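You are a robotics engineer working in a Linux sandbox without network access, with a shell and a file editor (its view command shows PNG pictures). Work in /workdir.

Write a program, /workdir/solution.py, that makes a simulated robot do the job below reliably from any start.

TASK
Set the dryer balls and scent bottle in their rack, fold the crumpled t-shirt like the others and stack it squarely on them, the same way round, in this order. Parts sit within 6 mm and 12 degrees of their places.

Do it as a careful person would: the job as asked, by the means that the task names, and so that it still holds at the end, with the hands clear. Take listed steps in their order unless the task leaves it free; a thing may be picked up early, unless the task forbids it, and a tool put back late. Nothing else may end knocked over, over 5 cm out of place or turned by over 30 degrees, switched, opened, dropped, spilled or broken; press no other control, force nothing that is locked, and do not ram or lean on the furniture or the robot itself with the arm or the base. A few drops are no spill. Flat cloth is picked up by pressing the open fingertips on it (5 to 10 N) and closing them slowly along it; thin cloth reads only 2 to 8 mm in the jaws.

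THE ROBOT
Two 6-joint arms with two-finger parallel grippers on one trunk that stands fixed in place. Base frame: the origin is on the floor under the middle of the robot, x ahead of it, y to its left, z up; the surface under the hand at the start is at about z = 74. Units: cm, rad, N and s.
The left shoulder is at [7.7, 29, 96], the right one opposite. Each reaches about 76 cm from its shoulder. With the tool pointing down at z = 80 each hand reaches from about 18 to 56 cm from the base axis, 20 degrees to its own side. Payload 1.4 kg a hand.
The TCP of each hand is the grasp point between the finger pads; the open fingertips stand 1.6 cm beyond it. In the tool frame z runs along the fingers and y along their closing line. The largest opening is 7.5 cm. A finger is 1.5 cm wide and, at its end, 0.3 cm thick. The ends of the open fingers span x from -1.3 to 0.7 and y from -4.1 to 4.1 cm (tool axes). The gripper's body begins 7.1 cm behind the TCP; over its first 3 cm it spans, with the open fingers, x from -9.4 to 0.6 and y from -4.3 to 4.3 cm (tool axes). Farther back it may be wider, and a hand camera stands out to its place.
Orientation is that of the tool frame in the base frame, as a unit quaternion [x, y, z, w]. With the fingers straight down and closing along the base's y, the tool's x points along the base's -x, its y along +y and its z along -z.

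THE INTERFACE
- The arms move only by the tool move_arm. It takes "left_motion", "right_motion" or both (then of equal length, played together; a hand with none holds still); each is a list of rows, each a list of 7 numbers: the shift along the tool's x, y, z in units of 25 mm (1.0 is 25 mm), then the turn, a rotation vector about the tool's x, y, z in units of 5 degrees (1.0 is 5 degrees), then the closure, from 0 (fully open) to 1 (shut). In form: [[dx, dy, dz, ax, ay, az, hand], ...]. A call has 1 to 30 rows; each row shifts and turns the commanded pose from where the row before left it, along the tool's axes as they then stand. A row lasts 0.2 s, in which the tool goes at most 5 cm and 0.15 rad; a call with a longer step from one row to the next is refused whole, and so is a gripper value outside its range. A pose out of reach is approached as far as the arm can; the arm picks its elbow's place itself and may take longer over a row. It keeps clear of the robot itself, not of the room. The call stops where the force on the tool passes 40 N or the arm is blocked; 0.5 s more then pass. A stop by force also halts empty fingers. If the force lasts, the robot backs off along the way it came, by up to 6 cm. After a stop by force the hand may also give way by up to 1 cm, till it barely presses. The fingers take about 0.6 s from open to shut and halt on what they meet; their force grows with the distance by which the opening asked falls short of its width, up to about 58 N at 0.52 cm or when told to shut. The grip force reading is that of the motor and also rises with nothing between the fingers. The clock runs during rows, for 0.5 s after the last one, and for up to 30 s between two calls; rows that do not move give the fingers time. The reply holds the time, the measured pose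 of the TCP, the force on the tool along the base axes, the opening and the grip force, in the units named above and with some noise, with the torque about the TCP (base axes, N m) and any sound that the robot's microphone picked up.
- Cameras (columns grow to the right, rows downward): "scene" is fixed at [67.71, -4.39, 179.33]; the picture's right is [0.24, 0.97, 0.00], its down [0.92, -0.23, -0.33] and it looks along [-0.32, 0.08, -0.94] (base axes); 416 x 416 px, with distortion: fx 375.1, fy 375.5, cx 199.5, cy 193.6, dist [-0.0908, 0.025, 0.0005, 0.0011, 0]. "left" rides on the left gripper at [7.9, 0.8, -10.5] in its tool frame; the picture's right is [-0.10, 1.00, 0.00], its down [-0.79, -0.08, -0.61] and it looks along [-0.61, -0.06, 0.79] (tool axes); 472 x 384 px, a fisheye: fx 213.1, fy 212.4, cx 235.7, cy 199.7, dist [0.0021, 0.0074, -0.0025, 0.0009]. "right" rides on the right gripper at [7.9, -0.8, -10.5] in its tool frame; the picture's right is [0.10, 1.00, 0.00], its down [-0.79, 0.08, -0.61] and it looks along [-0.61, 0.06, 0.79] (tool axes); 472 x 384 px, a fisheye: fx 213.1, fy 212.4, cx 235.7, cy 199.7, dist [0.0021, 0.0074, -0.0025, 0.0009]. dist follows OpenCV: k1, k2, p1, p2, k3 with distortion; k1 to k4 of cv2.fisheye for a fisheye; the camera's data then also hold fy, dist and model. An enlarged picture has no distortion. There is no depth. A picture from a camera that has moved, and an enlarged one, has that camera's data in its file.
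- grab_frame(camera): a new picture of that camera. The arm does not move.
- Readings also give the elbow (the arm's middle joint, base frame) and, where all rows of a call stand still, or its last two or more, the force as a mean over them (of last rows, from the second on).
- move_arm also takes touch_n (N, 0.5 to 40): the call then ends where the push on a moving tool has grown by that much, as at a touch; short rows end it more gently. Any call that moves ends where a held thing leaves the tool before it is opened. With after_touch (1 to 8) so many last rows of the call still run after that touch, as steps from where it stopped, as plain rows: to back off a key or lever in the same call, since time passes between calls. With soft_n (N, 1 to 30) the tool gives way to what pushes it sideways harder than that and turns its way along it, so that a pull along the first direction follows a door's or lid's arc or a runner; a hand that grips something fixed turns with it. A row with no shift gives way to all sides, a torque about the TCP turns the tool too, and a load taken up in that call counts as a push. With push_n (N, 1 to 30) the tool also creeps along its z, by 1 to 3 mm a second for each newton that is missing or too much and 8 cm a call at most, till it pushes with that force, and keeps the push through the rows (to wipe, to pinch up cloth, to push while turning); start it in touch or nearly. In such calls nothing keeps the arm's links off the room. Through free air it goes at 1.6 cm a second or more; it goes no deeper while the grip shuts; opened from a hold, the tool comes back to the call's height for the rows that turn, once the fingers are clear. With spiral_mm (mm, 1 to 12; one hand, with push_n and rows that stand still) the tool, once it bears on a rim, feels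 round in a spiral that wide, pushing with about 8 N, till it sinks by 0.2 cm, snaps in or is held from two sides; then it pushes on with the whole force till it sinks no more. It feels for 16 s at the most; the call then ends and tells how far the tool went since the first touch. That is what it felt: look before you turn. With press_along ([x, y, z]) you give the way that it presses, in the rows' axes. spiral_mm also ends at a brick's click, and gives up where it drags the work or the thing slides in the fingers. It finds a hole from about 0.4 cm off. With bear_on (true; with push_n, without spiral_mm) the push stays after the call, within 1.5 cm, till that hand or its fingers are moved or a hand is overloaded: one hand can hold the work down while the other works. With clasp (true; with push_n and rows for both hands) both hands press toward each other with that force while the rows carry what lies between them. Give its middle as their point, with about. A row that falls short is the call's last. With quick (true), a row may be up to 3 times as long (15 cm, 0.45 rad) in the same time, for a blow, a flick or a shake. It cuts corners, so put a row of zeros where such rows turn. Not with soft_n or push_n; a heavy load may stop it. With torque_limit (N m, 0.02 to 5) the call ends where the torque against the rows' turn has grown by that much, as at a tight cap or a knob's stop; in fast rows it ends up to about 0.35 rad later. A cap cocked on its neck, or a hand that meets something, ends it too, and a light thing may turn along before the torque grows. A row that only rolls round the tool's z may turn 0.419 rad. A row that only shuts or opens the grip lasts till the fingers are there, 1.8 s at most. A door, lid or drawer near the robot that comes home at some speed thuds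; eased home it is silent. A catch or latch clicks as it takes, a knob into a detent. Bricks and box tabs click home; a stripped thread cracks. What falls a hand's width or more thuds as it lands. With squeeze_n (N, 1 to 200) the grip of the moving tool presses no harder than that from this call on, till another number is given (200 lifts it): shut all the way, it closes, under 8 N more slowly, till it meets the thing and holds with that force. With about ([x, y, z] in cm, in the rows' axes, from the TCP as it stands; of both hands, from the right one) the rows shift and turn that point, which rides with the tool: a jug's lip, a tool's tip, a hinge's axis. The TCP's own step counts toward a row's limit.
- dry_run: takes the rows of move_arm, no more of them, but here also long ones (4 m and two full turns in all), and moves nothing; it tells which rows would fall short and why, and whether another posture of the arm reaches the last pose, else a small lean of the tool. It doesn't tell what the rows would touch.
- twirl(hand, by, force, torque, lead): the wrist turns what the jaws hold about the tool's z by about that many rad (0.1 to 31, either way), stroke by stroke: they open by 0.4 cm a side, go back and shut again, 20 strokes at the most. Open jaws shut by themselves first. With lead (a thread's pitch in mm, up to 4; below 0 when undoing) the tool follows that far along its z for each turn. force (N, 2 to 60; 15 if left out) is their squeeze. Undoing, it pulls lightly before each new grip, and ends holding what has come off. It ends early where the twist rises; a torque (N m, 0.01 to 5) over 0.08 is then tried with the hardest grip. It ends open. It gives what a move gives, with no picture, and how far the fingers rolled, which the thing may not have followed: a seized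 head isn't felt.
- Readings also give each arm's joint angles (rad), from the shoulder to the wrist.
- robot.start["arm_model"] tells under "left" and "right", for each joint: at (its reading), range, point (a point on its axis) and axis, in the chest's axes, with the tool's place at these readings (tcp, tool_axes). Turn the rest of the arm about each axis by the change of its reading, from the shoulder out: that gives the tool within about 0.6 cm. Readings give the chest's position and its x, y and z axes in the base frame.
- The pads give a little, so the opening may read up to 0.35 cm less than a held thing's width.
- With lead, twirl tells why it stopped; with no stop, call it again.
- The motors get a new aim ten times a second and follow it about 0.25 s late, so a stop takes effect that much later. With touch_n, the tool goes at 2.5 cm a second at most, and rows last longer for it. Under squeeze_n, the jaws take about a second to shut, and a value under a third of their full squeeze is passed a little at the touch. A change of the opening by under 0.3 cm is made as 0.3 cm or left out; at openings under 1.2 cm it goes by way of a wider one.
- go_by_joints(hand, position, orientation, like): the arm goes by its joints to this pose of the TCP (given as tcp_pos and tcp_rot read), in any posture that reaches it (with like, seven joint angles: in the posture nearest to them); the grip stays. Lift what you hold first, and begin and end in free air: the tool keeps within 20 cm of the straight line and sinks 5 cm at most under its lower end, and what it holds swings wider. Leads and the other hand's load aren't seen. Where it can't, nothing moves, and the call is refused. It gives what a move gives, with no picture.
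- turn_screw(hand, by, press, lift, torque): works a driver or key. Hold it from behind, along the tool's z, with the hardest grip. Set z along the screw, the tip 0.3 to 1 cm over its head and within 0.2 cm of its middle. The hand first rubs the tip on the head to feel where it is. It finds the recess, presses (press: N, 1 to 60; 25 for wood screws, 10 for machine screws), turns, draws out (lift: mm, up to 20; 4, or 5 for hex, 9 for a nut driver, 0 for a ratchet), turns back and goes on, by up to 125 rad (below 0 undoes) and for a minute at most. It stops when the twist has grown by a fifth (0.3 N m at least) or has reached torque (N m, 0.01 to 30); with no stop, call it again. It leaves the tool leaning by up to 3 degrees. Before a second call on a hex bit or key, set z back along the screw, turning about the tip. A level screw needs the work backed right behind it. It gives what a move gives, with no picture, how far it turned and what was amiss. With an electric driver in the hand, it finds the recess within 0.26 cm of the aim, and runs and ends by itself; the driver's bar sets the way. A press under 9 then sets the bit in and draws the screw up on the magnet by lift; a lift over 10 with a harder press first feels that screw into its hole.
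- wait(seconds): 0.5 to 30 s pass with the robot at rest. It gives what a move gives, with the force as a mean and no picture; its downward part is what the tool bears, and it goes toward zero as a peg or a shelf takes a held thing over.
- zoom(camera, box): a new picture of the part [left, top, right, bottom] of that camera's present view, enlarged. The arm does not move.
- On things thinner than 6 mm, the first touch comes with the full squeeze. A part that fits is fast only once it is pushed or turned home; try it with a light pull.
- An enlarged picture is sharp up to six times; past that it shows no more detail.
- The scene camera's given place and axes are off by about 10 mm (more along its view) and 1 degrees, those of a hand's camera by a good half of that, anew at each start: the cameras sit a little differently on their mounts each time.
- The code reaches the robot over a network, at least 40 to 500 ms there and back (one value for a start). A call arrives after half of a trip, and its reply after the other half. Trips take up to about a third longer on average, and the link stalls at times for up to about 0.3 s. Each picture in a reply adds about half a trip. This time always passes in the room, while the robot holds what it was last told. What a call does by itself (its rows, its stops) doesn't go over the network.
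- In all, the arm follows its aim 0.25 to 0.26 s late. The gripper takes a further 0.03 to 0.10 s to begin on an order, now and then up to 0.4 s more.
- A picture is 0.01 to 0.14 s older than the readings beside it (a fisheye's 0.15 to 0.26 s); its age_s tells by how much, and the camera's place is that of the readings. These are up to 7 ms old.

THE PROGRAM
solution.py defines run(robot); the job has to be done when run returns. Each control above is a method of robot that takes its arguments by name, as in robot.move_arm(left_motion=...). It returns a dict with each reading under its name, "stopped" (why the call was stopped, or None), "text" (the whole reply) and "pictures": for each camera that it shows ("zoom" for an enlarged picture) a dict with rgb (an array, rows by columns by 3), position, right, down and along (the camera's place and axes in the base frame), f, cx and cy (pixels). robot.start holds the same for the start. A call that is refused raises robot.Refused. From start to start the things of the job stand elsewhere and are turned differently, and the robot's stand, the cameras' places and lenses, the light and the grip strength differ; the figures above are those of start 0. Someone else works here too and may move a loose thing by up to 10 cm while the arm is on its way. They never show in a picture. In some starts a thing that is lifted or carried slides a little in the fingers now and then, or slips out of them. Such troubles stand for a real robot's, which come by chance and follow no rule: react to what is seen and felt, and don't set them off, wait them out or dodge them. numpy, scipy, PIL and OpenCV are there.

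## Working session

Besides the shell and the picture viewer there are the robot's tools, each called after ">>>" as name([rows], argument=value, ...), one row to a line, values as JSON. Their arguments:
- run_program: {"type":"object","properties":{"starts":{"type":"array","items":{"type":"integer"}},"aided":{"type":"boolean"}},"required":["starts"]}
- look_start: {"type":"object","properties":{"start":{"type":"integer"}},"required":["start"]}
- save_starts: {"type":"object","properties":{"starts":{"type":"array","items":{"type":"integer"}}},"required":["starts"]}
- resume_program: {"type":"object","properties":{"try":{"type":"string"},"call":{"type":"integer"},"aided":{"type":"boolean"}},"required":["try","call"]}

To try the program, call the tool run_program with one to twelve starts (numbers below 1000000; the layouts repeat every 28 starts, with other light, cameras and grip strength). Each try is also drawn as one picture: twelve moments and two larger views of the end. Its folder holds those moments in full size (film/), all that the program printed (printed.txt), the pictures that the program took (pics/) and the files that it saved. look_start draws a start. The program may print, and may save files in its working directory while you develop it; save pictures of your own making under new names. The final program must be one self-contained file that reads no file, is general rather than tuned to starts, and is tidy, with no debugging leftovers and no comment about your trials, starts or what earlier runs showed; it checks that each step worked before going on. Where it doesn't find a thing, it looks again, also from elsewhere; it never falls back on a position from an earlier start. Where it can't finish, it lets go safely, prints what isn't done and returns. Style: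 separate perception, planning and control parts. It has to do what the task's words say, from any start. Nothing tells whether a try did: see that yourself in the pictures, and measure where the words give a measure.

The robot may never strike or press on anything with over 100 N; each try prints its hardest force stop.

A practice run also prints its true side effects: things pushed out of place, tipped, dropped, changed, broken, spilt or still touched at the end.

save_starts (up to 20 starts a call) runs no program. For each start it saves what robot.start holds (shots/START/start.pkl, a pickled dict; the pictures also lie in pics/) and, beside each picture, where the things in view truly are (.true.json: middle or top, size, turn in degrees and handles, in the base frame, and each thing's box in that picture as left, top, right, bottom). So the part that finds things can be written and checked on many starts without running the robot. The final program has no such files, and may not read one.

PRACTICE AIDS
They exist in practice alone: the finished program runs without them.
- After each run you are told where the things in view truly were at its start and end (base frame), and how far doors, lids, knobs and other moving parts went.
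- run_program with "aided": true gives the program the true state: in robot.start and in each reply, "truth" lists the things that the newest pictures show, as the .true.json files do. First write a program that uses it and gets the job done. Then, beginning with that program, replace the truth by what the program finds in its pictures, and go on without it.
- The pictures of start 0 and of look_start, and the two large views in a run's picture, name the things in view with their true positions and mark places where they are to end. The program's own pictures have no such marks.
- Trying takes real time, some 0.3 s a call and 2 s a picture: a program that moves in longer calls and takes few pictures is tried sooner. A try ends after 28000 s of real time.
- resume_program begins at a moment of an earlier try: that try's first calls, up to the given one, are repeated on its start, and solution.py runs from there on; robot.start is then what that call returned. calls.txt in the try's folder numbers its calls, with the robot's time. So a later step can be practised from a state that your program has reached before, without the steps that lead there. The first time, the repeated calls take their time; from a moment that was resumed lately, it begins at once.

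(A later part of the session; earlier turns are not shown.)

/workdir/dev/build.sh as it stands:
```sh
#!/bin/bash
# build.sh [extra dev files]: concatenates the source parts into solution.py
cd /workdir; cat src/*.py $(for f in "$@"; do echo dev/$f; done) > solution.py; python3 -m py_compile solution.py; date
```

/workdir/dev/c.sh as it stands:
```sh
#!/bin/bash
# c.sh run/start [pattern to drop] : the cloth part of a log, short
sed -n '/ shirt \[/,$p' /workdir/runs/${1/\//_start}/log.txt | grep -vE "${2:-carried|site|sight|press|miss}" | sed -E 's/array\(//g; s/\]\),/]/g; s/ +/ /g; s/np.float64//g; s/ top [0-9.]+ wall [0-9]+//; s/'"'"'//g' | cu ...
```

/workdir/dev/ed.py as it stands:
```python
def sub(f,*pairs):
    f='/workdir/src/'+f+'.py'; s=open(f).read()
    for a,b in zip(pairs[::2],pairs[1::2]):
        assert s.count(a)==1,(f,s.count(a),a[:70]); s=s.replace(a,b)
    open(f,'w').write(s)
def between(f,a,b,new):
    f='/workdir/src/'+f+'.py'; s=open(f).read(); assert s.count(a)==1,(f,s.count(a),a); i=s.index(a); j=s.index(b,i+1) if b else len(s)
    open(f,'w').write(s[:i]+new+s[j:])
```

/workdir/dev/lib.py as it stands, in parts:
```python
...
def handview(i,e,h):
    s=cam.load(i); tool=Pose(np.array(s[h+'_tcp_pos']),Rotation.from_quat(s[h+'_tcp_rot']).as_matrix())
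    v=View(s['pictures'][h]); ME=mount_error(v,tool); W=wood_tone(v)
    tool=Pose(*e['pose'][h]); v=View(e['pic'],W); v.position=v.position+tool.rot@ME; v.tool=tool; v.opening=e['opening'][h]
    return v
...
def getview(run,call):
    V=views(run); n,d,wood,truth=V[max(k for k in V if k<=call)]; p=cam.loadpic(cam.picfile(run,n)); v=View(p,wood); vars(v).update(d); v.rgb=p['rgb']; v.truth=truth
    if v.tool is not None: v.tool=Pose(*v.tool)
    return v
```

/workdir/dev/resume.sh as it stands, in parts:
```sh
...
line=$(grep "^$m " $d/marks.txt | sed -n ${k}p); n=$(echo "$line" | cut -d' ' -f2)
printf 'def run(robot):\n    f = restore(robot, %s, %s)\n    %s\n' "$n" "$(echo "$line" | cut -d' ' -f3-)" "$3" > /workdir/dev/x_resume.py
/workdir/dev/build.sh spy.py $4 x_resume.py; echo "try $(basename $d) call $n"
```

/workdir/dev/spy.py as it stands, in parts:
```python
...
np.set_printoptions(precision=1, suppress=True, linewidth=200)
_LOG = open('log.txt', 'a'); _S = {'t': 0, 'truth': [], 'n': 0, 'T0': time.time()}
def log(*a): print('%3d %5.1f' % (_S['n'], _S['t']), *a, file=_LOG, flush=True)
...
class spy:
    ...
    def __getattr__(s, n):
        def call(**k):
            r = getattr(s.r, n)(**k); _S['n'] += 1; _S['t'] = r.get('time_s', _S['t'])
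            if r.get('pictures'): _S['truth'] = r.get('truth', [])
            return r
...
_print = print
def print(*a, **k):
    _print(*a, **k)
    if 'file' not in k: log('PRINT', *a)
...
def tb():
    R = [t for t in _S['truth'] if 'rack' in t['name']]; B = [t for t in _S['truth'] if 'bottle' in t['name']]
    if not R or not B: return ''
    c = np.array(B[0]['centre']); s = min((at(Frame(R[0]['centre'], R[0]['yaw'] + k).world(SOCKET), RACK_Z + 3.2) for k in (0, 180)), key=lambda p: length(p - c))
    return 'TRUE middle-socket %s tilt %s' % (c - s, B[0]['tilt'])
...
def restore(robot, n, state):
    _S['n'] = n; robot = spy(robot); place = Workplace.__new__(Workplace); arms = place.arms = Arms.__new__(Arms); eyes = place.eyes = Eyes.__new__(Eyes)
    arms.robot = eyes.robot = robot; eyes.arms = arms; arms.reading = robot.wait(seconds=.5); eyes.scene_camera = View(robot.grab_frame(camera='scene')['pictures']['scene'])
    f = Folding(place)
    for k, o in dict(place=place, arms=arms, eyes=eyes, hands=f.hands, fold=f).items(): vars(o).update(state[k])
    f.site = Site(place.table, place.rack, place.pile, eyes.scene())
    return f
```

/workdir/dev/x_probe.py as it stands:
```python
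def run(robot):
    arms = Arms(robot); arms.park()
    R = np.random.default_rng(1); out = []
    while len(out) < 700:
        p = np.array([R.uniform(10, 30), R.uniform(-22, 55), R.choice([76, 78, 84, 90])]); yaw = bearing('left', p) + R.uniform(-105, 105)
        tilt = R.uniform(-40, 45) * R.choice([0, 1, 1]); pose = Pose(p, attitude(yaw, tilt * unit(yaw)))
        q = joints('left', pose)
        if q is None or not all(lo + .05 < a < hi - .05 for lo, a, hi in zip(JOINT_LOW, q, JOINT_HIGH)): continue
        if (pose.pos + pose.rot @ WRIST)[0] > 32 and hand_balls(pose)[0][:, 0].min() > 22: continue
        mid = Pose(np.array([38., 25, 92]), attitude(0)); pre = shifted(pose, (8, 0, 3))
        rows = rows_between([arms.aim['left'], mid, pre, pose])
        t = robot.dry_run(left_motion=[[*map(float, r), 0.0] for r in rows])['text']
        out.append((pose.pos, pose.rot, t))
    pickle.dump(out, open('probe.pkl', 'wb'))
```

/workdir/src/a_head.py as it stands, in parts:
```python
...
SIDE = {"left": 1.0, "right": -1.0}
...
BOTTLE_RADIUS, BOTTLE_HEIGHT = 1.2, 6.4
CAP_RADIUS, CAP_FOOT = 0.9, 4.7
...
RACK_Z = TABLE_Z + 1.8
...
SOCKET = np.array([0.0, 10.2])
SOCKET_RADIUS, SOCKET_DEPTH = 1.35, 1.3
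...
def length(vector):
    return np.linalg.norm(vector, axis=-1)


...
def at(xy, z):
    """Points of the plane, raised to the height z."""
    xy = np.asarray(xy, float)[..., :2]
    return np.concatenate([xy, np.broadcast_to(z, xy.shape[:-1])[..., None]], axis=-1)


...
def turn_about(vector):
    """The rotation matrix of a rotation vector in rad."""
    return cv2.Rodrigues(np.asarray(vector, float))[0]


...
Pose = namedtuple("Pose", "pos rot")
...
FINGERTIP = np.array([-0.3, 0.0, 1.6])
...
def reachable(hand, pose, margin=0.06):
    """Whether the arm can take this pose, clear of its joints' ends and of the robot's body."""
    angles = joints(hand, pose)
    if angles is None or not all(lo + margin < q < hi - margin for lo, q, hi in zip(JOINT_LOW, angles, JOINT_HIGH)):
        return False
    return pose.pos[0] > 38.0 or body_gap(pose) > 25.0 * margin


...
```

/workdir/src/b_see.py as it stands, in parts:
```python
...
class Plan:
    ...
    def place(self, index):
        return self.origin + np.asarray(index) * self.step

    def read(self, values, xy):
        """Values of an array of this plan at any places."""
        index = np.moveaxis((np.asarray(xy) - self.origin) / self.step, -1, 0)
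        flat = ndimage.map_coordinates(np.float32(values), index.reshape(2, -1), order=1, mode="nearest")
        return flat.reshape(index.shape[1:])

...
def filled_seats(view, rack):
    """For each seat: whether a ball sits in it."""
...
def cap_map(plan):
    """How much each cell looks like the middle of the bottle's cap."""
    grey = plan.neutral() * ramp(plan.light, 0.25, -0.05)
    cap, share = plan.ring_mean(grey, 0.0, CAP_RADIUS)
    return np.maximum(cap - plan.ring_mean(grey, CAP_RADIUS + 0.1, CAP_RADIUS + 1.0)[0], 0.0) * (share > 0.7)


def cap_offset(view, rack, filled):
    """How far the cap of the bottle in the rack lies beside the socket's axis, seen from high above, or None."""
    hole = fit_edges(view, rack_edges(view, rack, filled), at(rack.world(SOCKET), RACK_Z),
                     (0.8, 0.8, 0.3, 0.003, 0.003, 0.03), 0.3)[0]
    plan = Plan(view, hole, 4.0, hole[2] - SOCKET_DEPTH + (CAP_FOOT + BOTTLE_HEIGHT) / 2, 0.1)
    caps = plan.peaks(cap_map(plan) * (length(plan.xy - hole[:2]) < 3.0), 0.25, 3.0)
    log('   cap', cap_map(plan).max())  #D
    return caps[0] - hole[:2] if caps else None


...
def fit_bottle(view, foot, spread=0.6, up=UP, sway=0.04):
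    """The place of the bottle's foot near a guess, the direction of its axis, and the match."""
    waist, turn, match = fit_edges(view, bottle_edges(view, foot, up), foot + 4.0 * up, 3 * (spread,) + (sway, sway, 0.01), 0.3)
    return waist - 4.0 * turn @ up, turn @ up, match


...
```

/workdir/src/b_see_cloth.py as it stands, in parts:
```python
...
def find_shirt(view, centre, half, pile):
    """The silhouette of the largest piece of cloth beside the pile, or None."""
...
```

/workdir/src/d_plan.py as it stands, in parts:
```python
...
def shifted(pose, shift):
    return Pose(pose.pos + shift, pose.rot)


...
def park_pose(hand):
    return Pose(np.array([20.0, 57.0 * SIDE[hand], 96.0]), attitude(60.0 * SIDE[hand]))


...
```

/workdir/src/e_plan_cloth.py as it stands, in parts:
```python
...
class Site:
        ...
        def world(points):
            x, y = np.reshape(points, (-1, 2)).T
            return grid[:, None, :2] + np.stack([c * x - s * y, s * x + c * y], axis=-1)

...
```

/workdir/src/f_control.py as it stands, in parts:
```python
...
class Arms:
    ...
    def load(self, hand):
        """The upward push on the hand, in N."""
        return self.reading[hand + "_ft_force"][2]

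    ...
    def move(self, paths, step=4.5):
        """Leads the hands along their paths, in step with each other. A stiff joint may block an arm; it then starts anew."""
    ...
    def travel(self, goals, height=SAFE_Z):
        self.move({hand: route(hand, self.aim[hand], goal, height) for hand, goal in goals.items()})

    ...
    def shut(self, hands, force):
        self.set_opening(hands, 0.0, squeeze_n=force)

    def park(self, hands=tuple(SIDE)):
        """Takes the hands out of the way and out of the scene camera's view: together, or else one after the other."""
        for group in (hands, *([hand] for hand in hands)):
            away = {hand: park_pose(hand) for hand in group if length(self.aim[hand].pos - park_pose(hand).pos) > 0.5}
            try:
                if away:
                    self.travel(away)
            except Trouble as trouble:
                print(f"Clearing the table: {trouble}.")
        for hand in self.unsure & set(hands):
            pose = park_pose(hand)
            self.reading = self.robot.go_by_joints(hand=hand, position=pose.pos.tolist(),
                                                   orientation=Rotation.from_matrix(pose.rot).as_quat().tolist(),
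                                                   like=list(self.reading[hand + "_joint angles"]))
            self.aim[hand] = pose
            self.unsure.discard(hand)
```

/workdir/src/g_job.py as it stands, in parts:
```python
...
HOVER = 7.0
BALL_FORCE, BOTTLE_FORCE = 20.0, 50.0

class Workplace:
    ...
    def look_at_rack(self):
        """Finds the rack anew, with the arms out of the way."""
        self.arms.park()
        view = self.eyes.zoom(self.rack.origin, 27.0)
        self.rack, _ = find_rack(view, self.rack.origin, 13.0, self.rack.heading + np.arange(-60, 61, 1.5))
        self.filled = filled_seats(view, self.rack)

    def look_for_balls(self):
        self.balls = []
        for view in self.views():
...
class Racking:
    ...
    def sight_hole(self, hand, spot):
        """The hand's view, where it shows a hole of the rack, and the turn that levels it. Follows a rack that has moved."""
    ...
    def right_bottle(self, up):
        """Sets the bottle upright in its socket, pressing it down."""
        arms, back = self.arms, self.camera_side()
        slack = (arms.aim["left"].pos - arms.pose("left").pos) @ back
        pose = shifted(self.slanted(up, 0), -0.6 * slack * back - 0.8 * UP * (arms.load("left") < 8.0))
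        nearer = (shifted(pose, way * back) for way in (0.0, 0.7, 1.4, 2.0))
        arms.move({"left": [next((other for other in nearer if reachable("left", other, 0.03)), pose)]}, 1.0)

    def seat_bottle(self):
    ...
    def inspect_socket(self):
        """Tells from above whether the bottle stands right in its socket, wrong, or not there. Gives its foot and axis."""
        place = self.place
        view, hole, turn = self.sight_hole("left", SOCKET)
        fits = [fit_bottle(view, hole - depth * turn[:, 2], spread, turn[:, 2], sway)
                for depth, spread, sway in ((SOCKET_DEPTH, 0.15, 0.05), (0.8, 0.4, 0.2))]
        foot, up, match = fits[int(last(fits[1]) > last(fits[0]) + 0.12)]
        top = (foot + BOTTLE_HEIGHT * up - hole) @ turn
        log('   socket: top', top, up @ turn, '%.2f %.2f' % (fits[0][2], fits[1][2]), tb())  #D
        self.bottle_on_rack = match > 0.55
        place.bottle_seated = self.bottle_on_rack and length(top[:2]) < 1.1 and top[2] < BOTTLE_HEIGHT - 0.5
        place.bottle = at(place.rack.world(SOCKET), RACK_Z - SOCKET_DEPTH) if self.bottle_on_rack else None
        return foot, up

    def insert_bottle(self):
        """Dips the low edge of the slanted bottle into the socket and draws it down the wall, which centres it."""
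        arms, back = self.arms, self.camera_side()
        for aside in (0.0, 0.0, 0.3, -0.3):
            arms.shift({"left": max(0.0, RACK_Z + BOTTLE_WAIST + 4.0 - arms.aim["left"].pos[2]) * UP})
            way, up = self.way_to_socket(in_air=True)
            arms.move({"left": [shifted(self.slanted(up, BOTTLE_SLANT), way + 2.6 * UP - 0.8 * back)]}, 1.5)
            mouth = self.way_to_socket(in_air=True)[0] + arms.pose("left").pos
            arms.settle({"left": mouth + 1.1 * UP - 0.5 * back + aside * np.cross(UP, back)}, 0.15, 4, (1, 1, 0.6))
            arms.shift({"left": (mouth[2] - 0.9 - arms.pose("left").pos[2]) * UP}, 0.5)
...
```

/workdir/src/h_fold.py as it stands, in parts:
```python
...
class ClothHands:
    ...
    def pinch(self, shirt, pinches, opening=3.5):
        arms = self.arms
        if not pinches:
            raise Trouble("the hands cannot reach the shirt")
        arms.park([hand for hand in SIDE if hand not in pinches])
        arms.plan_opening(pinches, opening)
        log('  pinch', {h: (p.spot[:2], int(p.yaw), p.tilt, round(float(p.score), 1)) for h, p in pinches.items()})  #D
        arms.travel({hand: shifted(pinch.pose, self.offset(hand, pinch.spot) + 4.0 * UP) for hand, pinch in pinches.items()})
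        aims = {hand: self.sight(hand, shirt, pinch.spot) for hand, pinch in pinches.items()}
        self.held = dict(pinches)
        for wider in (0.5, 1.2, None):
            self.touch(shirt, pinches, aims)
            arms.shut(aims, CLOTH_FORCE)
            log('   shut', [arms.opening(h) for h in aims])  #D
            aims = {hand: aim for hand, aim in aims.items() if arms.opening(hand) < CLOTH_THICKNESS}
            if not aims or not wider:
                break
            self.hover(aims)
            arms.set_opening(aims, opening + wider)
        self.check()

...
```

```bash
cd /workdir/dev && python - <<'EOF'
from ed import *
sub('g_job','''        """Finds the rack anew, with the arms out of the way."""''','''        """Finds the rack anew, with the arms out of the way. Gives the view."""''',
'''        self.filled = filled_seats(view, self.rack)

''','''        self.filled = filled_seats(view, self.rack)
        return view

''','''        place.bottle = at(place.rack.world(SOCKET), RACK_Z - SOCKET_DEPTH) if self.bottle_on_rack else None
        return foot, up
''','''        place.bottle = at(place.rack.world(SOCKET), RACK_Z - SOCKET_DEPTH) if self.bottle_on_rack else None
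        pose = self.arms.aim["left"]
        offset = cap_offset(place.look_at_rack(), place.rack, place.filled) if place.bottle_seated else None
        log('   cap offset', offset, tb())  #D
        if offset is None or length(offset) < 0.95:
            return foot, up
        place.bottle_seated = False
        self.arms.travel({"left": pose})
        view, hole, turn = self.sight_hole("left", SOCKET)
        up = at(offset, (CAP_FOOT + BOTTLE_HEIGHT) / 2)
        return fit_bottle(view, hole - SOCKET_DEPTH * turn[:, 2], 0.2, turn @ up / length(up))[:2]
''','''        """Sets the bottle upright in its socket, pressing it down."""''','''        """Sets the bottle upright in its socket, pressing it down. Where the wrist cannot turn so, it turns in a light grip."""''',
'''        nearer = (shifted(pose, way * back) for way in (0.0, 0.7, 1.4, 2.0))
        arms.move({"left": [next((other for other in nearer if reachable("left", other, 0.03)), pose)]}, 1.0)
''','''        if not reachable("left", pose, 0.03):
            arms.shut(["left"], LIGHT_FORCE)
            pose = Pose(pose.pos, arms.aim["left"].rot)
            log('   light grip')  #D
        arms.move({"left": [pose]}, 1.0)
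''','BALL_FORCE, BOTTLE_FORCE = 20.0, 50.0','BALL_FORCE, BOTTLE_FORCE, LIGHT_FORCE = 20.0, 50.0, 8.0')
sub('b_see',"    log('   cap', cap_map(plan).max())  #D\n",'')
EOF
cat >> spy.py <<'EOF'
_run = run
def run(robot):
    try: _run(robot)
    except Exception as e:
        import traceback; t = traceback.extract_tb(e.__traceback__); print('CRASH', repr(e), [(f.name, f.lineno) for f in t[-4:]])
EOF
cat > mock.py <<'EOF'
# smoke test of the cloth part with ideal arms and replayed pictures
import sys,os; os.chdir('/tmp'); sys.path.insert(0,'/workdir/dev')
from lib import *
exec(open('/workdir/dev/spy.py').read().replace("open('log.txt', 'a')","sys.stdout"))
mark=keep=lambda *a:None
RUN='048/0'; line=[l for l in open('/workdir/runs/048_start0/marks.txt') if l.startswith('spread')][0]; state=eval(line.split(' ',2)[2])
class Fake:
    Refused=ValueError
    def __init__(s): s.start=cam.load(0); s.p={h:park_pose(h) for h in SIDE}; s.o={h:7.5 for h in SIDE}
    def r(s,**k):
        d=dict(stopped=None,time_s=0,text='every',pictures=s.start['pictures'])
        for h,(p,R) in s.p.items(): d.update({h+'_tcp_pos':[p[0],p[1],max(p[2],74-(R@FINGERTIP)[2])],h+'_tcp_rot':Rotation.from_matrix(R).as_quat(),h+'_opening':s.o[h],h+'_ft_force':[0,0,0],h+'_joint angles':[0]*7})
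        return d
    def move_arm(s,**k):
        for h in SIDE:
            for row in k.get(h+'_motion',[]):
                assert length(row[:3])<=2 and length(row[3:6])*5<8.6 and len(k[h+'_motion'])<=30
                p,R=s.p[h]; s.p[h]=Pose(p+R@np.array(row[:3])*2.5,R@turn_about(np.radians(5)*np.array(row[3:6]))); s.o[h]=max(.2,7.5*(1-row[6]))
        return s.r()
    def dry_run(s,**k): assert len(k['left_motion'])<=30; return s.r()
    wait=grab_frame=go_by_joints=r
f=restore(Fake(),0,{k:{n:v for n,v in d.items() if n!='shakes'} for k,d in state.items()})
seq=iter(eval(sys.argv[1]) if len(sys.argv)>1 else [159,187,203,203,218,232,244,257]+[280]*9)
def look():
    n=next(seq); print('LOOK',n); return find_shirt(getview(RUN,n),(48,-8),36,f.place.pile)
f.place.look_at_shirt=look; f.eyes.zoom=lambda *a:getview(RUN,270); f.eyes.hand=lambda h:getview(RUN,303 if f.arms.aim['right'].pos[2]<0 else 277)
f.hands.sight=lambda h,s,spot:spot; f.hands.miss=lambda *a:np.zeros(3); f.place.find_pile=lambda:None; f.place.look_at_pile=lambda *a:True
t=time.time(); _print(f.run(),time.time()-t)
EOF
python mock.py 2>&1 | grep -vE "carried|press|site|PRINT|shut" | sed -E 's/array\(//g; s/ +/ /g' | cut -c1-170
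```

```text
Traceback (most recent call last):
 File "/workdir/dev/mock.py", line 22, in <module>
 f=restore(Fake(),0,{k:{n:v for n,v in d.items() if n!='shakes'} for k,d in state.items()})
 File "<string>", line 62, in restore
 File "/workdir/src/c_eyes.py", line 22, in scene
 return self._scene_view(self.robot.grab_frame(camera="scene")["pictures"]["scene"])
 ~~~~~~~~~~~~~~~~^^^^^^^^^^^^^^^^^^^^^^^^^^^^^^^^^^^^^^^^^^^^^^^^^^^^^^^^^^^^
 File "/workdir/src/c_eyes.py", line 18, in _scene_view
 keep(view, self.wood['scene']) #D
 ^^^^
NameError: name 'keep' is not defined
```

```bash
cd /workdir/dev && sed -i 's/^from lib import \*/exec(open("\/workdir\/dev\/lib.py").read())/' mock.py && python mock.py 2>&1 | grep -vE "carried|press|site|PRINT|shut" | sed -E 's/array\(//g; s/ +/ /g' | cut -c1-170
```

```text
LOOK 159
 4 0.0 shirt [ 50.9 -13.5] area 320 collar [56.6 -6.4] 229 0.47 False 
 5 0.0 pinch {'left': ([46.7, -2.8]), -5, 12, 0.6), 'right': ([ 41.3, -15.7]), -59, 0, 0.9)}
LOOK 187
 19 0.0 shirt [ 51.3 -11.1] area 1245 collar [40.2 6.4] 305 0.15 False 
 19 0.0 flat? hem [35.7 45.1 44.4 43.5 30.4] sides [13.5 13.9 12.9 12.2 12.1 10.8 13. 12.7] area 1245
 20 0.0 pinch {'left': ([51.8, 9.4]), -2, 12, 0.8), 'right': ([33.3, -3.4]), 65, 0, 1.0)}
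LOOK 203
 31 0.0 shirt [48.8 -4.5] area 1332 collar [26.7 -7.5] 7 0.11 False 
 31 0.0 flat? hem [43.4 42.7 43.1 43.5 44.5] sides [15.7 15.9 15.9 15.9 15.7 15.7 14.8 15. ] area 1332
LOOK 203
 31 0.0 strip [-14.8 -17.6 -17.8 -17.4 -15.6 -15.8 -15.8 -15.1] [14.3 16.9 17.4 18. 15.6 15.9 15.7 15.2] 
 32 0.0 pinch {'left': ([65.9, 11.7]), 7, 38, 0.5)}
LOOK 218
 40 0.0 strip [-14.3 -17.4 -17.8 -17.4 -15.4 -15.9 -15.8 -15.2] [11.8 16.3 16.8 16.4 15.9 10.9 9.8 8.7] 
 41 0.0 pinch {'right': ([ 68.5, -16. ]), 7, 38, 0.5)}
Folding a side in: the right arm cannot reach [85. 0. 79.].
LOOK 232
 44 0.0 strip [-12.5 -17.4 -17.7 -17.2 -13.3 -11.9 -11.3 -10.5] [11.6 16.1 16.8 16.4 16. 11. 9.8 8.7] 
 44 0.0 pinch {'right': ([ 58.5, -14.2]), 7, 24, 0.7)}
LOOK 244
 56 0.0 strip [-12.2 -17.3 -17.6 -17.2 -13.3 -11.9 -11.4 -10.5] [8.2 8.1 8.6 8.9 9.3 9.6 9.1 8.8] 
 57 0.0 pinch {'left': ([52.1, 4.4]), 7, 12, 0.8)}
LOOK 257
 65 0.0 strip [-7.1 -7.3 -7.5 -7.7 -8.4 -8.8 -9.2 -9.7] [8.2 8.2 8.6 8.9 9.5 9.6 9.1 8.8] 
 66 0.0 pinch {'right': ([ 63.6, -11.3]), 7, 31, 0.6)}
Folding a side in: the right arm cannot reach [77. 5. 78.].
LOOK 280
 69 0.0 strip [ -1.6 -1.6 -1.6 -10.2 -10.8 -10.3 -8.3 -4.3] [ 4.5 4.5 4.5 9.9 9.6 9.3 8.1 -3.2] 
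 69 0.0 pinch {'right': ([ 52.2, -14.1]), -2, 0, 0.9)}
LOOK 280
 81 0.0 strip [ -1.6 -1.6 -1.6 -10.2 -10.8 -10.3 -8.3 -4.3] [ 4.5 4.5 4.5 9.9 9.6 9.3 8.1 -3.2] 
 81 0.0 collar [38.4 0.3] 0.23 191.0
Folding the shirt in half: the hands cannot reach the shirt.
LOOK 280
 81 0.0 strip [ -1.6 -1.6 -1.6 -10.2 -10.8 -10.3 -8.3 -4.3] [ 4.5 4.5 4.5 9.9 9.6 9.3 8.1 -3.2] 
 81 0.0 collar [38.4 0.3] 0.23 191.0
Folding the shirt in half: the hands cannot reach the shirt.
LOOK 280
 81 0.0 strip [ -1.6 -1.6 -1.6 -10.2 -10.8 -10.3 -8.3 -4.3] [ 4.5 4.5 4.5 9.9 9.6 9.3 8.1 -3.2] 
 81 0.0 collar [38.4 0.3] 0.23 191.0
Folding the shirt in half: the hands cannot reach the shirt.
Traceback (most recent call last):
 File "/workdir/dev/mock.py", line 28, in <module>
 t=time.time(); _print(f.run(),time.time()-t)
 ~~~~~^^
 File "/workdir/src/h_fold.py", line 151, in run
 self.attempt("Folding the shirt in half", self.fold_in_half)
 ~~~~~~~~~~~~^^^^^^^^^^^^^^^^^^^^^^^^^^^^^^^^^^^^^^^^^^^^^^^^
 File "/workdir/src/h_fold.py", line 165, in attempt
 raise Trouble(name.lower() + " did not work")
Trouble: folding the shirt in half did not work
```

```bash
cd /workdir/dev && sed -i "s/s.p={h:park_pose(h) for h in SIDE}/s.p=dict(state['arms']['aim'])/" mock.py && python mock.py 2>&1 | grep -vE "carried|press|site|PRINT|shut|LOOK|strip" | sed -E 's/array\(//g; s/ +/ /g' | cut -c1-170 | tail -14; cd ..; dev/build.sh spy.py
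```

```text
 27 0.0 shirt [48.8 -4.5] area 1332 collar [26.7 -7.5] 7 0.11 False 
 27 0.0 flat? hem [43.4 42.7 43.1 43.5 44.5] sides [15.7 15.9 15.9 15.9 15.7 15.7 14.8 15. ] area 1332
 28 0.0 pinch {'left': ([65.9, 11.7]), 7, 38, 0.5)}
 37 0.0 pinch {'right': ([ 68.5, -16. ]), 7, 38, 0.5)}
 46 0.0 pinch {'left': ([39.3, 10.2]), 7, 0, 1.0)}
 55 0.0 pinch {'right': ([ 42.9, -22.2]), 7, 0, 1.0)}
 63 0.0 collar [0.8 0.5] 0.10 -0.9
 64 0.0 pinch {'left': ([28.4, 0.6]), 266, 44, 0.4), 'right': ([ 30.3, -13.9]), 106, 0, 0.9)}
 71 0.0 hem [32.2 32.1 31.9] [-9.9 9.2] 
 74 0.0 package [53.4 -4.5] 12.3 miss 0.5 2.2 [-11.1 -9.9] [11.3 11.2] 
 74 0.0 swing 19.5
 75 0.0 pinch {'right': ([ 46. , -13.7]), -38, 0, 0.9)}
 86 0.0 end 
[] 3.6265602111816406
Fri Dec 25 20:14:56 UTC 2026
```

>>> run_program(starts=[0,4,11,6,14,2], aided=true)

```text
start 0: the program ran to its end; ended at 477 s after 306 calls; force stops 0; side effects: none; picture: runs/050_start0/film.png
truly, at the start (base frame, cm): wooden ball rack middle [43.7, 32.5, 74.9], turned 52.0 degrees; wool dryer ball middle [33.1, 14.4, 76.6], turned 109.0 degrees; wool dryer ball middle [34.1, -15.7, 76.6], turned -49.0 degrees; wool dryer ball middle [44.7, 9.2, 76.6], turned 97.0 degrees; wool dryer ball middle [67.0, 13.1, 76.6], turned 160.0 degrees; wool dryer ball middle [34.4, 4.3, 76.6], turned -27.0 degrees; wool dryer ball middle [32.4, -31.6, 76.6], turned 64.0 degrees; scent bottle middle [36.9, -5.1, 77.2], turned -6.0 degrees; teal t-shirt middle [52.2, -14.0, 76.2], its own corners (two of the hem, then the upper outer ends) [[47.1, -16.4, 74.3], [52.6, -13.4, 74.2], [55.4, -20.2, 74.1], [47.8, -2.5, 74.1]], the middle of its top edge [56.7, -10.5, 74.2], 22% lying open
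truly, at the end (base frame, cm): wooden ball rack middle [43.7, 32.5, 74.9], turned 52.0 degrees; wool dryer ball middle [52.5, 29.9, 77.5], turned 116.0 degrees; wool dryer ball middle [43.3, 28.7, 77.5], turned -30.0 degrees; wool dryer ball middle [47.5, 33.8, 77.5], turned 87.0 degrees; wool dryer ball middle [38.2, 32.7, 77.6], turned 143.0 degrees; wool dryer ball middle [48.3, 24.7, 77.5], turned 76.0 degrees; wool dryer ball middle [42.2, 37.9, 77.5], turned 169.0 degrees; scent bottle middle [35.9, 38.8, 77.7], turned 61.0 degrees; teal t-shirt middle [56.4, -58.2, 79.1], its own corners (two of the hem, then the upper outer ends) [[66.0, -59.2, 78.8], [63.1, -64.2, 78.1], [50.2, -61.9, 79.3], [59.3, -55.3, 79.9]], the middle of its top edge [66.8, -63.6, 76.9], 28% lying open; wooden tray middle [45.0, 73.0, 75.1], turned -90.0 degrees; folded teal t-shirt middle [56.2, -53.7, 77.1], turned -91.0 degrees; folded teal t-shirt middle [56.0, -53.5, 75.0], turned -93.0 degrees
Done.

start 4: the program ran to its end; ended at 448 s after 337 calls; force stops 1, the hardest at 40 N; side effects: none; picture: runs/050_start4/film.png
truly, at the start (base frame, cm): wooden ball rack middle [31.6, 39.9, 74.9], turned 31.0 degrees; wool dryer ball middle [28.4, 10.7, 76.6], turned -80.0 degrees; wool dryer ball middle [25.9, 20.0, 76.6], turned 52.0 degrees; wool dryer ball middle [44.1, 11.3, 76.6], turned -127.0 degrees; wool dryer ball middle [49.4, 26.0, 76.6], turned -148.0 degrees; wool dryer ball middle [26.2, -24.3, 76.6], turned 19.0 degrees; wool dryer ball middle [28.2, -0.2, 76.6], turned -133.0 degrees; scent bottle middle [26.8, -11.7, 77.2], turned 144.0 degrees; teal t-shirt middle [40.2, -0.9, 76.2], its own corners (two of the hem, then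 the upper outer ends) [[34.8, -1.9, 74.3], [40.8, -0.4, 74.2], [41.8, -7.7, 74.1], [38.9, 11.4, 74.2]], the middle of its top edge [45.5, 1.4, 74.2], 21% lying open
truly, at the end (base frame, cm): wooden ball rack middle [31.0, 40.2, 74.9], turned 32.0 degrees; wool dryer ball middle [32.7, 31.3, 77.5], turned 5.0 degrees; wool dryer ball middle [31.3, 45.9, 77.5], turned 62.0 degrees; wool dryer ball middle [34.8, 40.3, 77.5], turned 123.0 degrees; wool dryer ball middle [38.3, 34.8, 77.5], turned -125.0 degrees; wool dryer ball middle [25.9, 42.3, 77.5], turned -50.0 degrees; wool dryer ball middle [29.1, 36.8, 77.5], turned 6.0 degrees; scent bottle middle [25.6, 48.8, 77.7], turned -151.0 degrees; teal t-shirt middle [50.3, 3.0, 74.5], its own corners (two of the hem, then the upper outer ends) [[66.3, 18.6, 75.3], [63.7, -11.6, 75.8], [38.9, -19.5, 74.2], [37.2, 17.4, 75.9]], the middle of its top edge [31.0, 4.1, 74.5], 82% lying open; wooden tray middle [35.0, 83.0, 75.1], turned -90.0 degrees; folded teal t-shirt middle [49.2, -39.5, 77.1], turned -74.0 degrees; folded teal t-shirt middle [49.1, -38.7, 75.0], turned -76.0 degrees
Racking a ball: the ball is not where it was.
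Racking a ball: the ball is not where it was.
Spreading the shirt: the arm fell short of a pose.
Spreading the shirt: the arm was stopped in row 2 (left hand): the force on the tool passed its limit at 40 N (the readings are from after the stop).
Spreading the shirt: the hands cannot reach the shirt.
Spreading the shirt: the hands cannot reach the shirt.
Spreading the shirt: the hands cannot reach the shirt.
Spreading the shirt: the hands cannot reach the shirt.
Spreading the shirt: the hands cannot reach the shirt.
Spreading the shirt: the hands cannot reach the shirt.
Spreading the shirt: the hands cannot reach the shirt.
Spreading the shirt: the hands cannot reach the shirt.
Spreading the shirt: the hands cannot reach the shirt.
Spreading the shirt: the hands cannot reach the shirt.
Not done: the shirt could not be spread out

start 11: the program ran to its end; ended at 606 s after 390 calls; force stops 0; side effects: none; picture: runs/050_start11/film.png
truly, at the start (base frame, cm): wooden ball rack middle [61.0, 17.3, 74.9], turned -113.0 degrees; wool dryer ball middle [32.1, 14.3, 76.6], turned -162.0 degrees; wool dryer ball middle [39.8, 11.0, 76.6], turned -94.0 degrees; wool dryer ball middle [29.9, -7.4, 76.6], turned 8.0 degrees; wool dryer ball middle [41.3, 2.7, 76.6], turned 70.0 degrees; wool dryer ball middle [53.4, -0.5, 76.6], turned -77.0 degrees; wool dryer ball middle [42.6, -26.8, 76.6], turned 177.0 degrees; scent bottle middle [22.0, -0.6, 77.2], turned -113.0 degrees; teal t-shirt middle [50.7, -17.5, 76.2], its own corners (two of the hem, then the upper outer ends) [[45.7, -20.0, 74.3], [51.1, -17.0, 74.2], [54.1, -23.7, 74.1], [46.1, -6.1, 74.2]], the middle of its top edge [55.2, -13.9, 74.2], 22% lying open; folded teal t-shirt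 middle [52.4, -45.1, 77.1], turned -88.0 degrees; folded teal t-shirt middle [52.2, -44.8, 75.0], turned -91.0 degrees
truly, at the end (base frame, cm): wooden ball rack middle [61.5, 17.1, 74.9], turned -113.0 degrees; wool dryer ball middle [67.0, 18.4, 77.5], turned -126.0 degrees; wool dryer ball middle [61.0, 20.9, 77.5], turned -101.0 degrees; wool dryer ball middle [58.5, 14.9, 77.5], turned 30.0 degrees; wool dryer ball middle [64.4, 12.3, 77.5], turned 114.0 degrees; wool dryer ball middle [55.0, 23.4, 77.5], turned -50.0 degrees; wool dryer ball middle [52.4, 17.5, 77.5], turned -162.0 degrees; scent bottle middle [70.9, 13.2, 77.7], turned -96.0 degrees; teal t-shirt middle [51.8, -45.7, 79.4], its own corners (two of the hem, then the upper outer ends) [[63.8, -44.0, 78.8], [53.7, -56.2, 78.7], [49.9, -48.0, 78.7], [50.0, -34.2, 76.9]], the middle of its top edge [63.1, -49.5, 80.6], 31% lying open; wooden tray middle [40.0, 73.0, 75.1], turned -90.0 degrees; folded teal t-shirt middle [52.4, -45.2, 77.1], turned -88.0 degrees; folded teal t-shirt middle [52.2, -44.8, 75.0], turned -91.0 degrees
Racking a ball: the ball is not where it was.
Racking a ball: the ball is not where it was.
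Done.

start 6: the program ran to its end; ended at 975 s after 557 calls; force stops 2, the hardest at 40 N; side effects: none; picture: runs/050_start6/film.png
truly, at the start (base frame, cm): wooden ball rack middle [36.3, 18.9, 74.9], turned 176.0 degrees; wool dryer ball middle [42.4, -1.5, 76.6], turned 37.0 degrees; wool dryer ball middle [65.2, -1.3, 76.6], turned 160.0 degrees; wool dryer ball middle [54.1, 4.6, 76.6], turned 12.0 degrees; wool dryer ball middle [37.8, -11.1, 76.6], turned 175.0 degrees; wool dryer ball middle [29.0, -20.3, 76.6], turned -143.0 degrees; wool dryer ball middle [45.3, -39.1, 76.6], turned -176.0 degrees; scent bottle middle [36.3, -25.4, 77.2], turned -50.0 degrees; teal t-shirt middle [54.4, -20.8, 76.2], its own corners (two of the hem, then the upper outer ends) [[49.3, -23.0, 74.3], [54.8, -20.2, 74.2], [57.6, -27.0, 74.1], [50.1, -9.2, 74.2]], the middle of its top edge [59.0, -17.3, 74.2], 22% lying open
truly, at the end (base frame, cm): wooden ball rack middle [36.3, 18.9, 74.9], turned 176.0 degrees; wool dryer ball middle [39.4, 14.2, 77.5], turned 93.0 degrees; wool dryer ball middle [40.2, 27.2, 77.4], turned 106.0 degrees; wool dryer ball middle [39.8, 20.6, 77.5], turned 143.0 degrees; wool dryer ball middle [32.7, 14.7, 77.4], turned -51.0 degrees; wool dryer ball middle [33.2, 21.2, 77.5], turned -49.0 degrees; scent bottle middle [35.5, 9.0, 77.7], turned 5.0 degrees; teal t-shirt middle [58.0, -3.0, 75.2], its own corners (two of the hem, then the upper outer ends) [[61.2, -2.7, 76.6], [66.0, -24.6, 76.8], [48.8, -0.3, 76.7], [39.3, 6.1, 74.8]], the middle of its top edge [63.4, 14.2, 75.5], 41% lying open
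Spreading the shirt: the hands cannot reach the shirt.
Spreading the shirt: the left hand holds no cloth.
Spreading the shirt: the left hand holds no cloth.
Spreading the shirt: the arm was stopped in row 3 (left hand): the force on the tool passed its limit at 40 N (the readings are from after the stop).
Spreading the shirt: the left hand holds no cloth.
Spreading the shirt: the left hand holds no cloth.
Spreading the shirt: the arm was stopped in row 2 (left hand): the force on the tool passed its limit at 40 N (the readings are from after the stop).
Spreading the shirt: the left hand holds no cloth.
Not done: the shirt could not be spread out

start 14: the program ran to its end; ended at 511 s after 310 calls; force stops 0; side effects: none; picture: runs/050_start14/film.png
truly, at the start (base frame, cm): wooden ball rack middle [55.9, 34.9, 74.9], turned 93.0 degrees; wool dryer ball middle [47.6, 3.8, 76.6], turned -4.0 degrees; wool dryer ball middle [67.3, 3.4, 76.6], turned -174.0 degrees; wool dryer ball middle [53.1, 21.6, 76.6], turned 3.0 degrees; wool dryer ball middle [41.5, 19.9, 76.6], turned 33.0 degrees; wool dryer ball middle [43.2, -5.8, 76.6], turned 35.0 degrees; wool dryer ball middle [35.1, -21.6, 76.6], turned -111.0 degrees; scent bottle middle [42.5, -15.3, 77.2], turned 22.0 degrees; teal t-shirt middle [57.2, -14.0, 76.2], its own corners (two of the hem, then the upper outer ends) [[52.1, -16.4, 74.3], [57.6, -13.4, 74.2], [60.4, -20.2, 74.1], [52.8, -2.5, 74.1]], the middle of its top edge [61.7, -10.5, 74.2], 22% lying open
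truly, at the end (base frame, cm): wooden ball rack middle [55.9, 34.9, 74.9], turned 93.0 degrees; wool dryer ball middle [57.7, 38.3, 77.5], turned 63.0 degrees; wool dryer ball middle [51.6, 31.4, 77.6], turned -143.0 degrees; wool dryer ball middle [64.5, 32.1, 77.5], turned -16.0 degrees; wool dryer ball middle [64.2, 38.6, 77.5], turned 63.0 degrees; wool dryer ball middle [58.1, 31.7, 77.5], turned 47.0 degrees; wool dryer ball middle [51.2, 38.0, 77.5], turned -46.0 degrees; scent bottle middle [46.0, 34.4, 77.7], turned 106.0 degrees; teal t-shirt middle [59.2, -44.6, 79.2], its own corners (two of the hem, then the upper outer ends) [[67.8, -44.2, 78.7], [63.9, -51.3, 79.1], [51.7, -52.3, 79.1], [60.6, -41.6, 79.2]], the middle of its top edge [69.6, -50.4, 78.3], 31% lying open; wooden tray middle [50.0, 73.0, 75.1], turned -90.0 degrees; folded teal t-shirt middle [59.9, -42.9, 77.1], turned -93.0 degrees
Folding the shirt in half: the hands cannot reach the shirt.
Folding the shirt in half: the hands cannot reach the shirt.
Done.

start 2: the program ran to its end; ended at 580 s after 446 calls; force stops 1, the hardest at 40 N; side effects: none; picture: runs/050_start2/film.png
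truly, at the start (base frame, cm): wooden ball rack middle [49.5, 23.3, 74.9], turned -90.0 degrees; wool dryer ball middle [52.9, -1.8, 76.6], turned -128.0 degrees; wool dryer ball middle [43.6, 10.1, 76.6], turned 119.0 degrees; wool dryer ball middle [62.5, 8.9, 76.6], turned -62.0 degrees; wool dryer ball middle [34.7, 0.2, 76.6], turned 135.0 degrees; wool dryer ball middle [35.8, -9.1, 76.6], turned 171.0 degrees; wool dryer ball middle [45.2, -36.2, 76.6], turned 119.0 degrees; scent bottle middle [37.2, -28.9, 77.2], turned 89.0 degrees; teal t-shirt middle [53.6, -23.2, 76.2], its own corners (two of the hem, then the upper outer ends) [[48.5, -25.6, 74.3], [54.0, -22.7, 74.2], [56.9, -29.4, 74.1], [49.1, -11.8, 74.2]], the middle of its top edge [58.1, -19.7, 74.2], 22% lying open
truly, at the end (base frame, cm): wooden ball rack middle [49.6, 23.2, 74.9], turned -90.0 degrees; wool dryer ball middle [47.6, 26.6, 77.6], turned -74.0 degrees; wool dryer ball middle [54.1, 26.5, 77.5], turned -169.0 degrees; wool dryer ball middle [41.1, 20.0, 77.5], turned -54.0 degrees; wool dryer ball middle [54.0, 19.9, 77.5], turned 178.0 degrees; wool dryer ball middle [47.5, 20.0, 77.5], turned -145.0 degrees; wool dryer ball middle [41.1, 26.6, 77.5], turned -159.0 degrees; scent bottle middle [59.6, 22.9, 76.9], turned -89.0 degrees; teal t-shirt middle [42.8, -58.2, 79.6], its own corners (two of the hem, then the upper outer ends) [[53.6, -60.9, 79.1], [44.8, -67.8, 79.9], [32.6, -59.8, 80.3], [47.2, -58.1, 79.6]], the middle of its top edge [51.5, -66.8, 78.3], 28% lying open; folded teal t-shirt middle [44.2, -57.7, 77.1], turned -116.0 degrees; folded teal t-shirt middle [44.1, -56.8, 75.0], turned -118.0 degrees; wooden tray middle [45.0, 68.0, 75.1], turned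 -90.0 degrees
Racking a bottle: the arm was stopped in row 5 (left hand): the force on the tool passed its limit at 40 N (the readings are from after the stop).
Not done: the bottle not in the rack
```

```bash
cd /workdir; for s in 0 11 14 2; do echo == $s; dev/c.sh 050/$s 'carried|site|sight|press|miss |dry|flat|PRINT' 200 | sed -E 's/TRUE c \[[^]]*\]//; s/^ ?([0-9]+) [0-9.]+/\1/' | grep -vE "shut \[0\.[1-9][0-9]*(, 0\.[1-9][0-9]*)?\]"; done
```

```text
== 0
157 shirt [ 50.9 -13.8] area 320 collar [56.6 -6.7] 228 0.50 False  open 0.22 neck [ 56.7 -10.5 74.2]
158 pinch {left: ([46.6, -3.1] -4, 12, 0.3), right: ([ 41.4, -15.9] -78, 0, 0.9)}
178 shirt [ 51.7 -10.8] area 1223 collar [41.9 7.5] 303 0.12 False  open 0.79 neck [42.5 6.1 74.2]
179 pinch {left: ([53.7, 10.1] -2, 12, 0.8), right: ([34.6, -1.9] 56, 0, 1.0)}
195 shirt [48.9 -5.8] area 1394 collar [26.4 -7.2] 6 0.22 False  open 0.90 neck [28.7 -7.9 74.2]
197 strip [-14.1 -18.8 -21.5 -22. -16.1 -15.9 -15.7 -15.7] [14.3 16.5 17.1 18.2 15.7 16. 15.7 15.9]  open 0.90 neck [28.7 -7.9 74.2]
197 pinch {left: ([65.9, 11.5] 5, 38, 0.5)}
211 strip [-14. -18.3 -21.5 -21.8 -16.1 -16. -15.7 -15.7] [12.7 16.9 17.2 16.5 12.8 10.9 9.4 8.9]  open 0.81 neck [29.1 -7.4 74.2]
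211 pinch {right: ([ 68.5, -18.1] 5, 38, 0.5)}
224 strip [-12. -17.4 -21.6 -22.5 -18.1 -12.2 -10. -9. ] [12.2 16.8 17.2 16.4 12.7 10.8 9.6 9.1]  open 0.74 neck [29.4 -7.7 74.2]
224 pinch {left: ([37.7, 10.2] 5, 0, 1.0)}
238 strip [-11.3 -17.7 -21.6 -22.7 -18.4 -12.2 -10. -9. ] [8.2 8.5 8.7 9.3 9.7 9.9 9.6 9.1]  open 0.65 neck [29.5 -7.6 74.2]
238 pinch {right: ([ 43.4, -28.2] 5, 0, 1.0)}
251 strip [-9. -9.7 -9.8 -9.8 -9.9 -9.7 -9.5 -9. ] [8. 8.4 8.7 9.3 9.8 9.8 9.5 9.1]  open 0.53 neck [29.5 -7.8 74.2]
251 collar [ 1.1 -0.3] 0.08 0.8
253 pinch {left: ([28.1, -0. ] 266, 38, 0.5), right: ([ 30.2, -14.5] 106, 24, 0.6)}
262 shut [0.05, 0.22]
272 hem [30.6 30.7 30.6] [-9.1 8.7]  open 0.40 neck [25.2 -9.1 91.7]
278 pile [ 55.9 -54. ] 360.3 match 0.86 1.00 TRUE-seen [0.3 0.3] -1.3
281 swing 19.5
281 pinch {right: ([ 40.2, -13.5] -47, 0, 0.9)}
305 end  open 0.28 neck [ 66.8 -63.6 76.9] ON PILE centre [ 0.3 -4.5] neck [10.8 -9.7] corners [ 8.4 -14. 13.4 0.3 -2.5 8.1 -11.2 -9.2] hem [ 9.9 -5.3 7.1 -10.4]
== 11
196 shirt [ 50.4 -16.4] area 337 collar [55.8 -8.7] 231 0.46 False  open 0.22 neck [ 55.2 -13.9 74.2]
197 pinch {left: ([45.5, -5.5] 5, 12, 0.6), right: ([ 40.7, -18.9] -47, 0, 0.7)}
235 shirt [ 48.5 -11.7] area 1008 collar [41.2 4.5] 302 0.16 False  open 0.75 neck [43.5 1. 74.2]
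242 pinch {left: ([52.8, 6.9] -3, 12, 0.8), right: ([33.9, -5. ] 54, 0, 1.0)}
261 shirt [ 48.5 -10.4] area 1347 collar [ 26.5 -12.5] 8 0.12 False  open 0.85 neck [ 28. -13.6 74.2]
263 strip [-14.1 -18.8 -20.9 -20.7 -15.7 -15.6 -15.5 -15.2] [14. 15.6 16.9 17.9 15.9 15.9 15.1 14.3]  open 0.85 neck [ 28. -13.6 74.2]
263 pinch {left: ([66.3, 5.3] 6, 44, -0.1)}
285 strip [-14. -18.9 -20.8 -20.6 -15.8 -15.6 -15.4 -15.1] [14. 15.8 16.8 17.4 15. 13.8 11.9 10.8]  open 0.80 neck [ 28.1 -13.2 74.2]
285 pinch {right: ([ 67.5, -21.7] 6, 38, 0.5)}
294 shut [0.09]
309 strip [-12.8 -18.6 -21.1 -20.5 -14.6 -13.4 -12. -11.5] [13.2 15.6 16.8 17.5 15.6 15.4 15.2 14.8]  open 0.81 neck [ 28.2 -13.2 74.2]
309 pinch {left: ([40.4, 5.9] 6, 0, 1.0)}
323 strip [-12.9 -18.6 -20.9 -20.7 -14.6 -13.3 -11.6 -11. ] [9. 9.1 9.1 8.8 9. 9.2 9. 8.7]  open 0.64 neck [ 28.3 -12.9 74.2]
323 pinch {right: ([ 43.6, -30.8] 6, 0, 1.0)}
336 strip [-10. -10.1 -10.2 -10.3 -10.4 -11.1 -11.4 -11. ] [9. 9.1 9.1 8.7 9. 9.2 9.1 8.8]  open 0.52 neck [ 28.3 -12.9 74.2]
336 collar [0.5 0.6] 0.09 -2.8
338 pinch {left: ([27.6, -4.5] 264, 38, 0.5), right: ([ 29.7, -19. ] 284, -24, 0.6)}
357 hem [31.7 31.2 32.4] [-10.6 8.2]  open 0.40 neck [ 25.4 -13.4 90.9]
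364 pile [ 52. -45.5] -1.1 match 0.85 1.00 TRUE-seen [0.4 0.4] 3.1
367 swing 19.5
367 pinch {right: ([ 43. , -22.7] -36, 0, 1.0)}
389 end  open 0.31 neck [ 63.1 -49.5 80.6] ON PILE centre [-0.6 -0.5] neck [10.5 -4.7] corners [ 2.5 -13.1 13.5 2.6 -4.9 11.3 -12.3 -6.3] hem [ 11.4 0.8 0.9 -11. ]
== 14
173 shirt [ 56.4 -15. ] area 319 collar [62.1 -8. ] 229 0.51 False  open 0.22 neck [ 61.7 -10.5 74.2]
174 pinch {left: ([52.2, -4.3] 1, 24, 0.6), right: ([ 46.8, -17.1] -67, 0, 0.9)}
194 shirt [53.5 -3.3] area 1108 collar [43.5 13.1] 302 0.31 False  open 0.73 neck [43.4 13. 74.2]
195 pinch {left: ([54.9, 15.6] 0, 12, 0.8), right: ([36.8, 3.2] 60, 0, 1.0)}
213 shirt [49.8 -0.2] area 1395 collar [27.6 0.1] -0 0.11 False  open 0.90 neck [29. 1.1 73.9]
215 strip [-13.1 -16.5 -18.3 -19. -15.5 -15.7 -15.9 -15.8] [14.5 20.2 22.7 20.8 16.2 15.8 15.8 15.7]  open 0.90 neck [29. 1.1 73.9]
215 pinch {left: ([69.2, 12.9] -2, 44, 0.5)}
229 strip [-11. -16.1 -18. -19.2 -15.2 -15.6 -15.6 -15.6] [11.9 17.6 22. 22.7 15.4 13.2 11. 9.7]  open 0.83 neck [30. 2.3 74.2]
229 pinch {right: ([ 68. , -16.1] -2, 38, 0.5)}
242 strip [-10.6 -15.8 -17.4 -19. -12.9 -12.2 -11.5 -10.5] [11.8 17.4 22.1 22.7 17.4 13. 11. 9.5]  open 0.78 neck [30.1 2.1 74.2]
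242 pinch {left: ([43.4, 21.3] -2, 0, 1.0)}
256 strip [-10.3 -16.2 -17.6 -18.8 -12.9 -12.2 -11.4 -10.4] [ 8.3 8.5 8.7 8.9 9.1 9.6 10.1 9.6]  open 0.63 neck [30.2 2.2 74.2]
256 pinch {right: ([ 42.8, -18.6] -2, 0, 1.0)}
269 strip [ -8.6 -8.7 -9.4 -9.8 -10. -10.5 -10.6 -10.6] [ 8.4 8.6 8.8 8.8 9.2 9.5 10. 9.6]  open 0.53 neck [30.2 2.1 74.2]
269 collar [1.1 1.2] 0.14 357.1
271 strip [ -8.6 -8.7 -9.4 -9.7 -10. -10.5 -10.6 -10.6] [ 8.4 8.6 8.8 8.8 9.2 9.5 10. 9.4]  open 0.53 neck [30.2 2.1 74.2]
271 collar [1.1 1.2] 0.13 357.2
273 strip [ -8.6 -8.7 -9.4 -9.8 -10. -10.5 -10.6 -10.6] [ 8.4 8.6 8.8 9. 9.2 9.5 10. 9.6]  open 0.53 neck [30.2 2.1 74.2]
273 collar [1.1 1.2] 0.13 357.2
274 pinch {left: ([30.8, 8.3] 624, 12, -1.2), right: ([29.7, -6.2] 454, 44, 0.4)}
285 hem [32. 32.4 32.2] [-9.2 9.7]  open 0.42 neck [27.5 3.5 91.6]
291 pile [ 59.9 -43.1] -2.5 match 0.88 0.96 TRUE-seen [-0. 0.2] -0.5
294 swing 19.5
294 pinch {right: ([ 43.7, -10. ] 310, 0, 0.9)}
309 end  open 0.31 neck [ 69.6 -50.4 78.3] ON PILE centre [-0.6 -1.7] neck [10.1 -7. ] corners [ 4.6 -14.3 12.7 4.7 -3.2 11.5 -12.5 -7.1] hem [ 8. -0.9 4.4 -8.2]
== 2
289 shirt [ 52.8 -24.4] area 333 collar [ 58.4 -16.9] 230 0.45 False  open 0.22 neck [ 58.1 -19.7 74.2]
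290 pinch {left: ([ 48.2, -13.5] 10, 44, 0.2), right: ([ 43. , -26.7] -69, -24, 0.6)}
318 shirt [ 51. -15.] area 1185 collar [39.4 0.2] 310 0.14 False  open 0.75 neck [40. -0.1 74.2]
320 pinch {left: ([50.8, 4.3] 223, 0, 0.4), right: ([ 33.5, -10.2] 278, 0, 0.3)}
336 shirt [ 47.9 -12.8] area 1293 collar [ 26.6 -16.8] 12 0.15 False  open 0.82 neck [ 28.4 -16. 74.2]
338 strip [-13.6 -15.9 -17.3 -18.4 -15.5 -15.5 -15.3 -14.9] [15. 17.8 20.5 17.2 15.7 15.5 15. 14.4]  open 0.82 neck [ 28.4 -16. 74.2]
338 pinch {left: ([64.4, 3.1] 0, 44, 0.4)}
353 strip [-13.7 -15.8 -17.2 -18.3 -15.5 -15.5 -15.3 -14.9] [14.6 17.5 20.8 17.9 14. 12.7 11.1 10.3]  open 0.78 neck [ 28.4 -16. 74.2]
353 pinch {right: ([ 68.6, -23.6] 9, 38, 0.5)}
368 strip [-13.7 -16. -17.2 -18. -14.4 -12.7 -10.9 -8.9] [14.8 17.7 20.6 17.6 14. 12.7 11.2 10.3]  open 0.73 neck [ 28.4 -16. 74.2]
368 pinch {right: ([36.5, 5.5] 9, 0, 1.0)}
384 strip [-13.8 -15.8 -17.3 -18.2 -14.5 -12.6 -10.8 -8.8] [10. 11.1 11.3 11.9 12.5 12. 11. 10.4]  open 0.66 neck [ 28.4 -16. 74.2]
384 pinch {right: ([ 46.2, -31. ] 9, 0, 1.0)}
399 strip [-8.4 -8.9 -8.7 -8.8 -9.1 -9.5 -9.7 -9. ] [10. 11.1 11.3 11.9 12.5 11.9 11. 10.4]  open 0.55 neck [ 28.3 -16.1 74.2]
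399 collar [ 0. -0.1] 0.04 1.8
400 pinch {left: ([26.9, -9.3] 271, 38, 0.5), right: ([ 30.1, -23.5] 291, -24, 0.6)}
421 hem [29.9 30.6 31. ] [-9.7 9.8]  open 0.41 neck [ 25.3 -16.8 91.2]
427 pile [ 43.9 -57.4] 333.9 match 0.87 1.00 TRUE-seen [ 0.4 -0.3] 1.1
430 swing 19.5
430 pinch {right: ([ 41. , -22.1] -33, 0, 1.0)}
445 end  open 0.28 neck [ 51.5 -66.8 78.3] ON PILE centre [-1. -1.1] neck [10.6 -5. ] corners [ 5.7 -11.2 11.6 5.4 -6.9 10.2 -11.7 -7.5] hem [ 9.9 1.2 5. -8.8]
```

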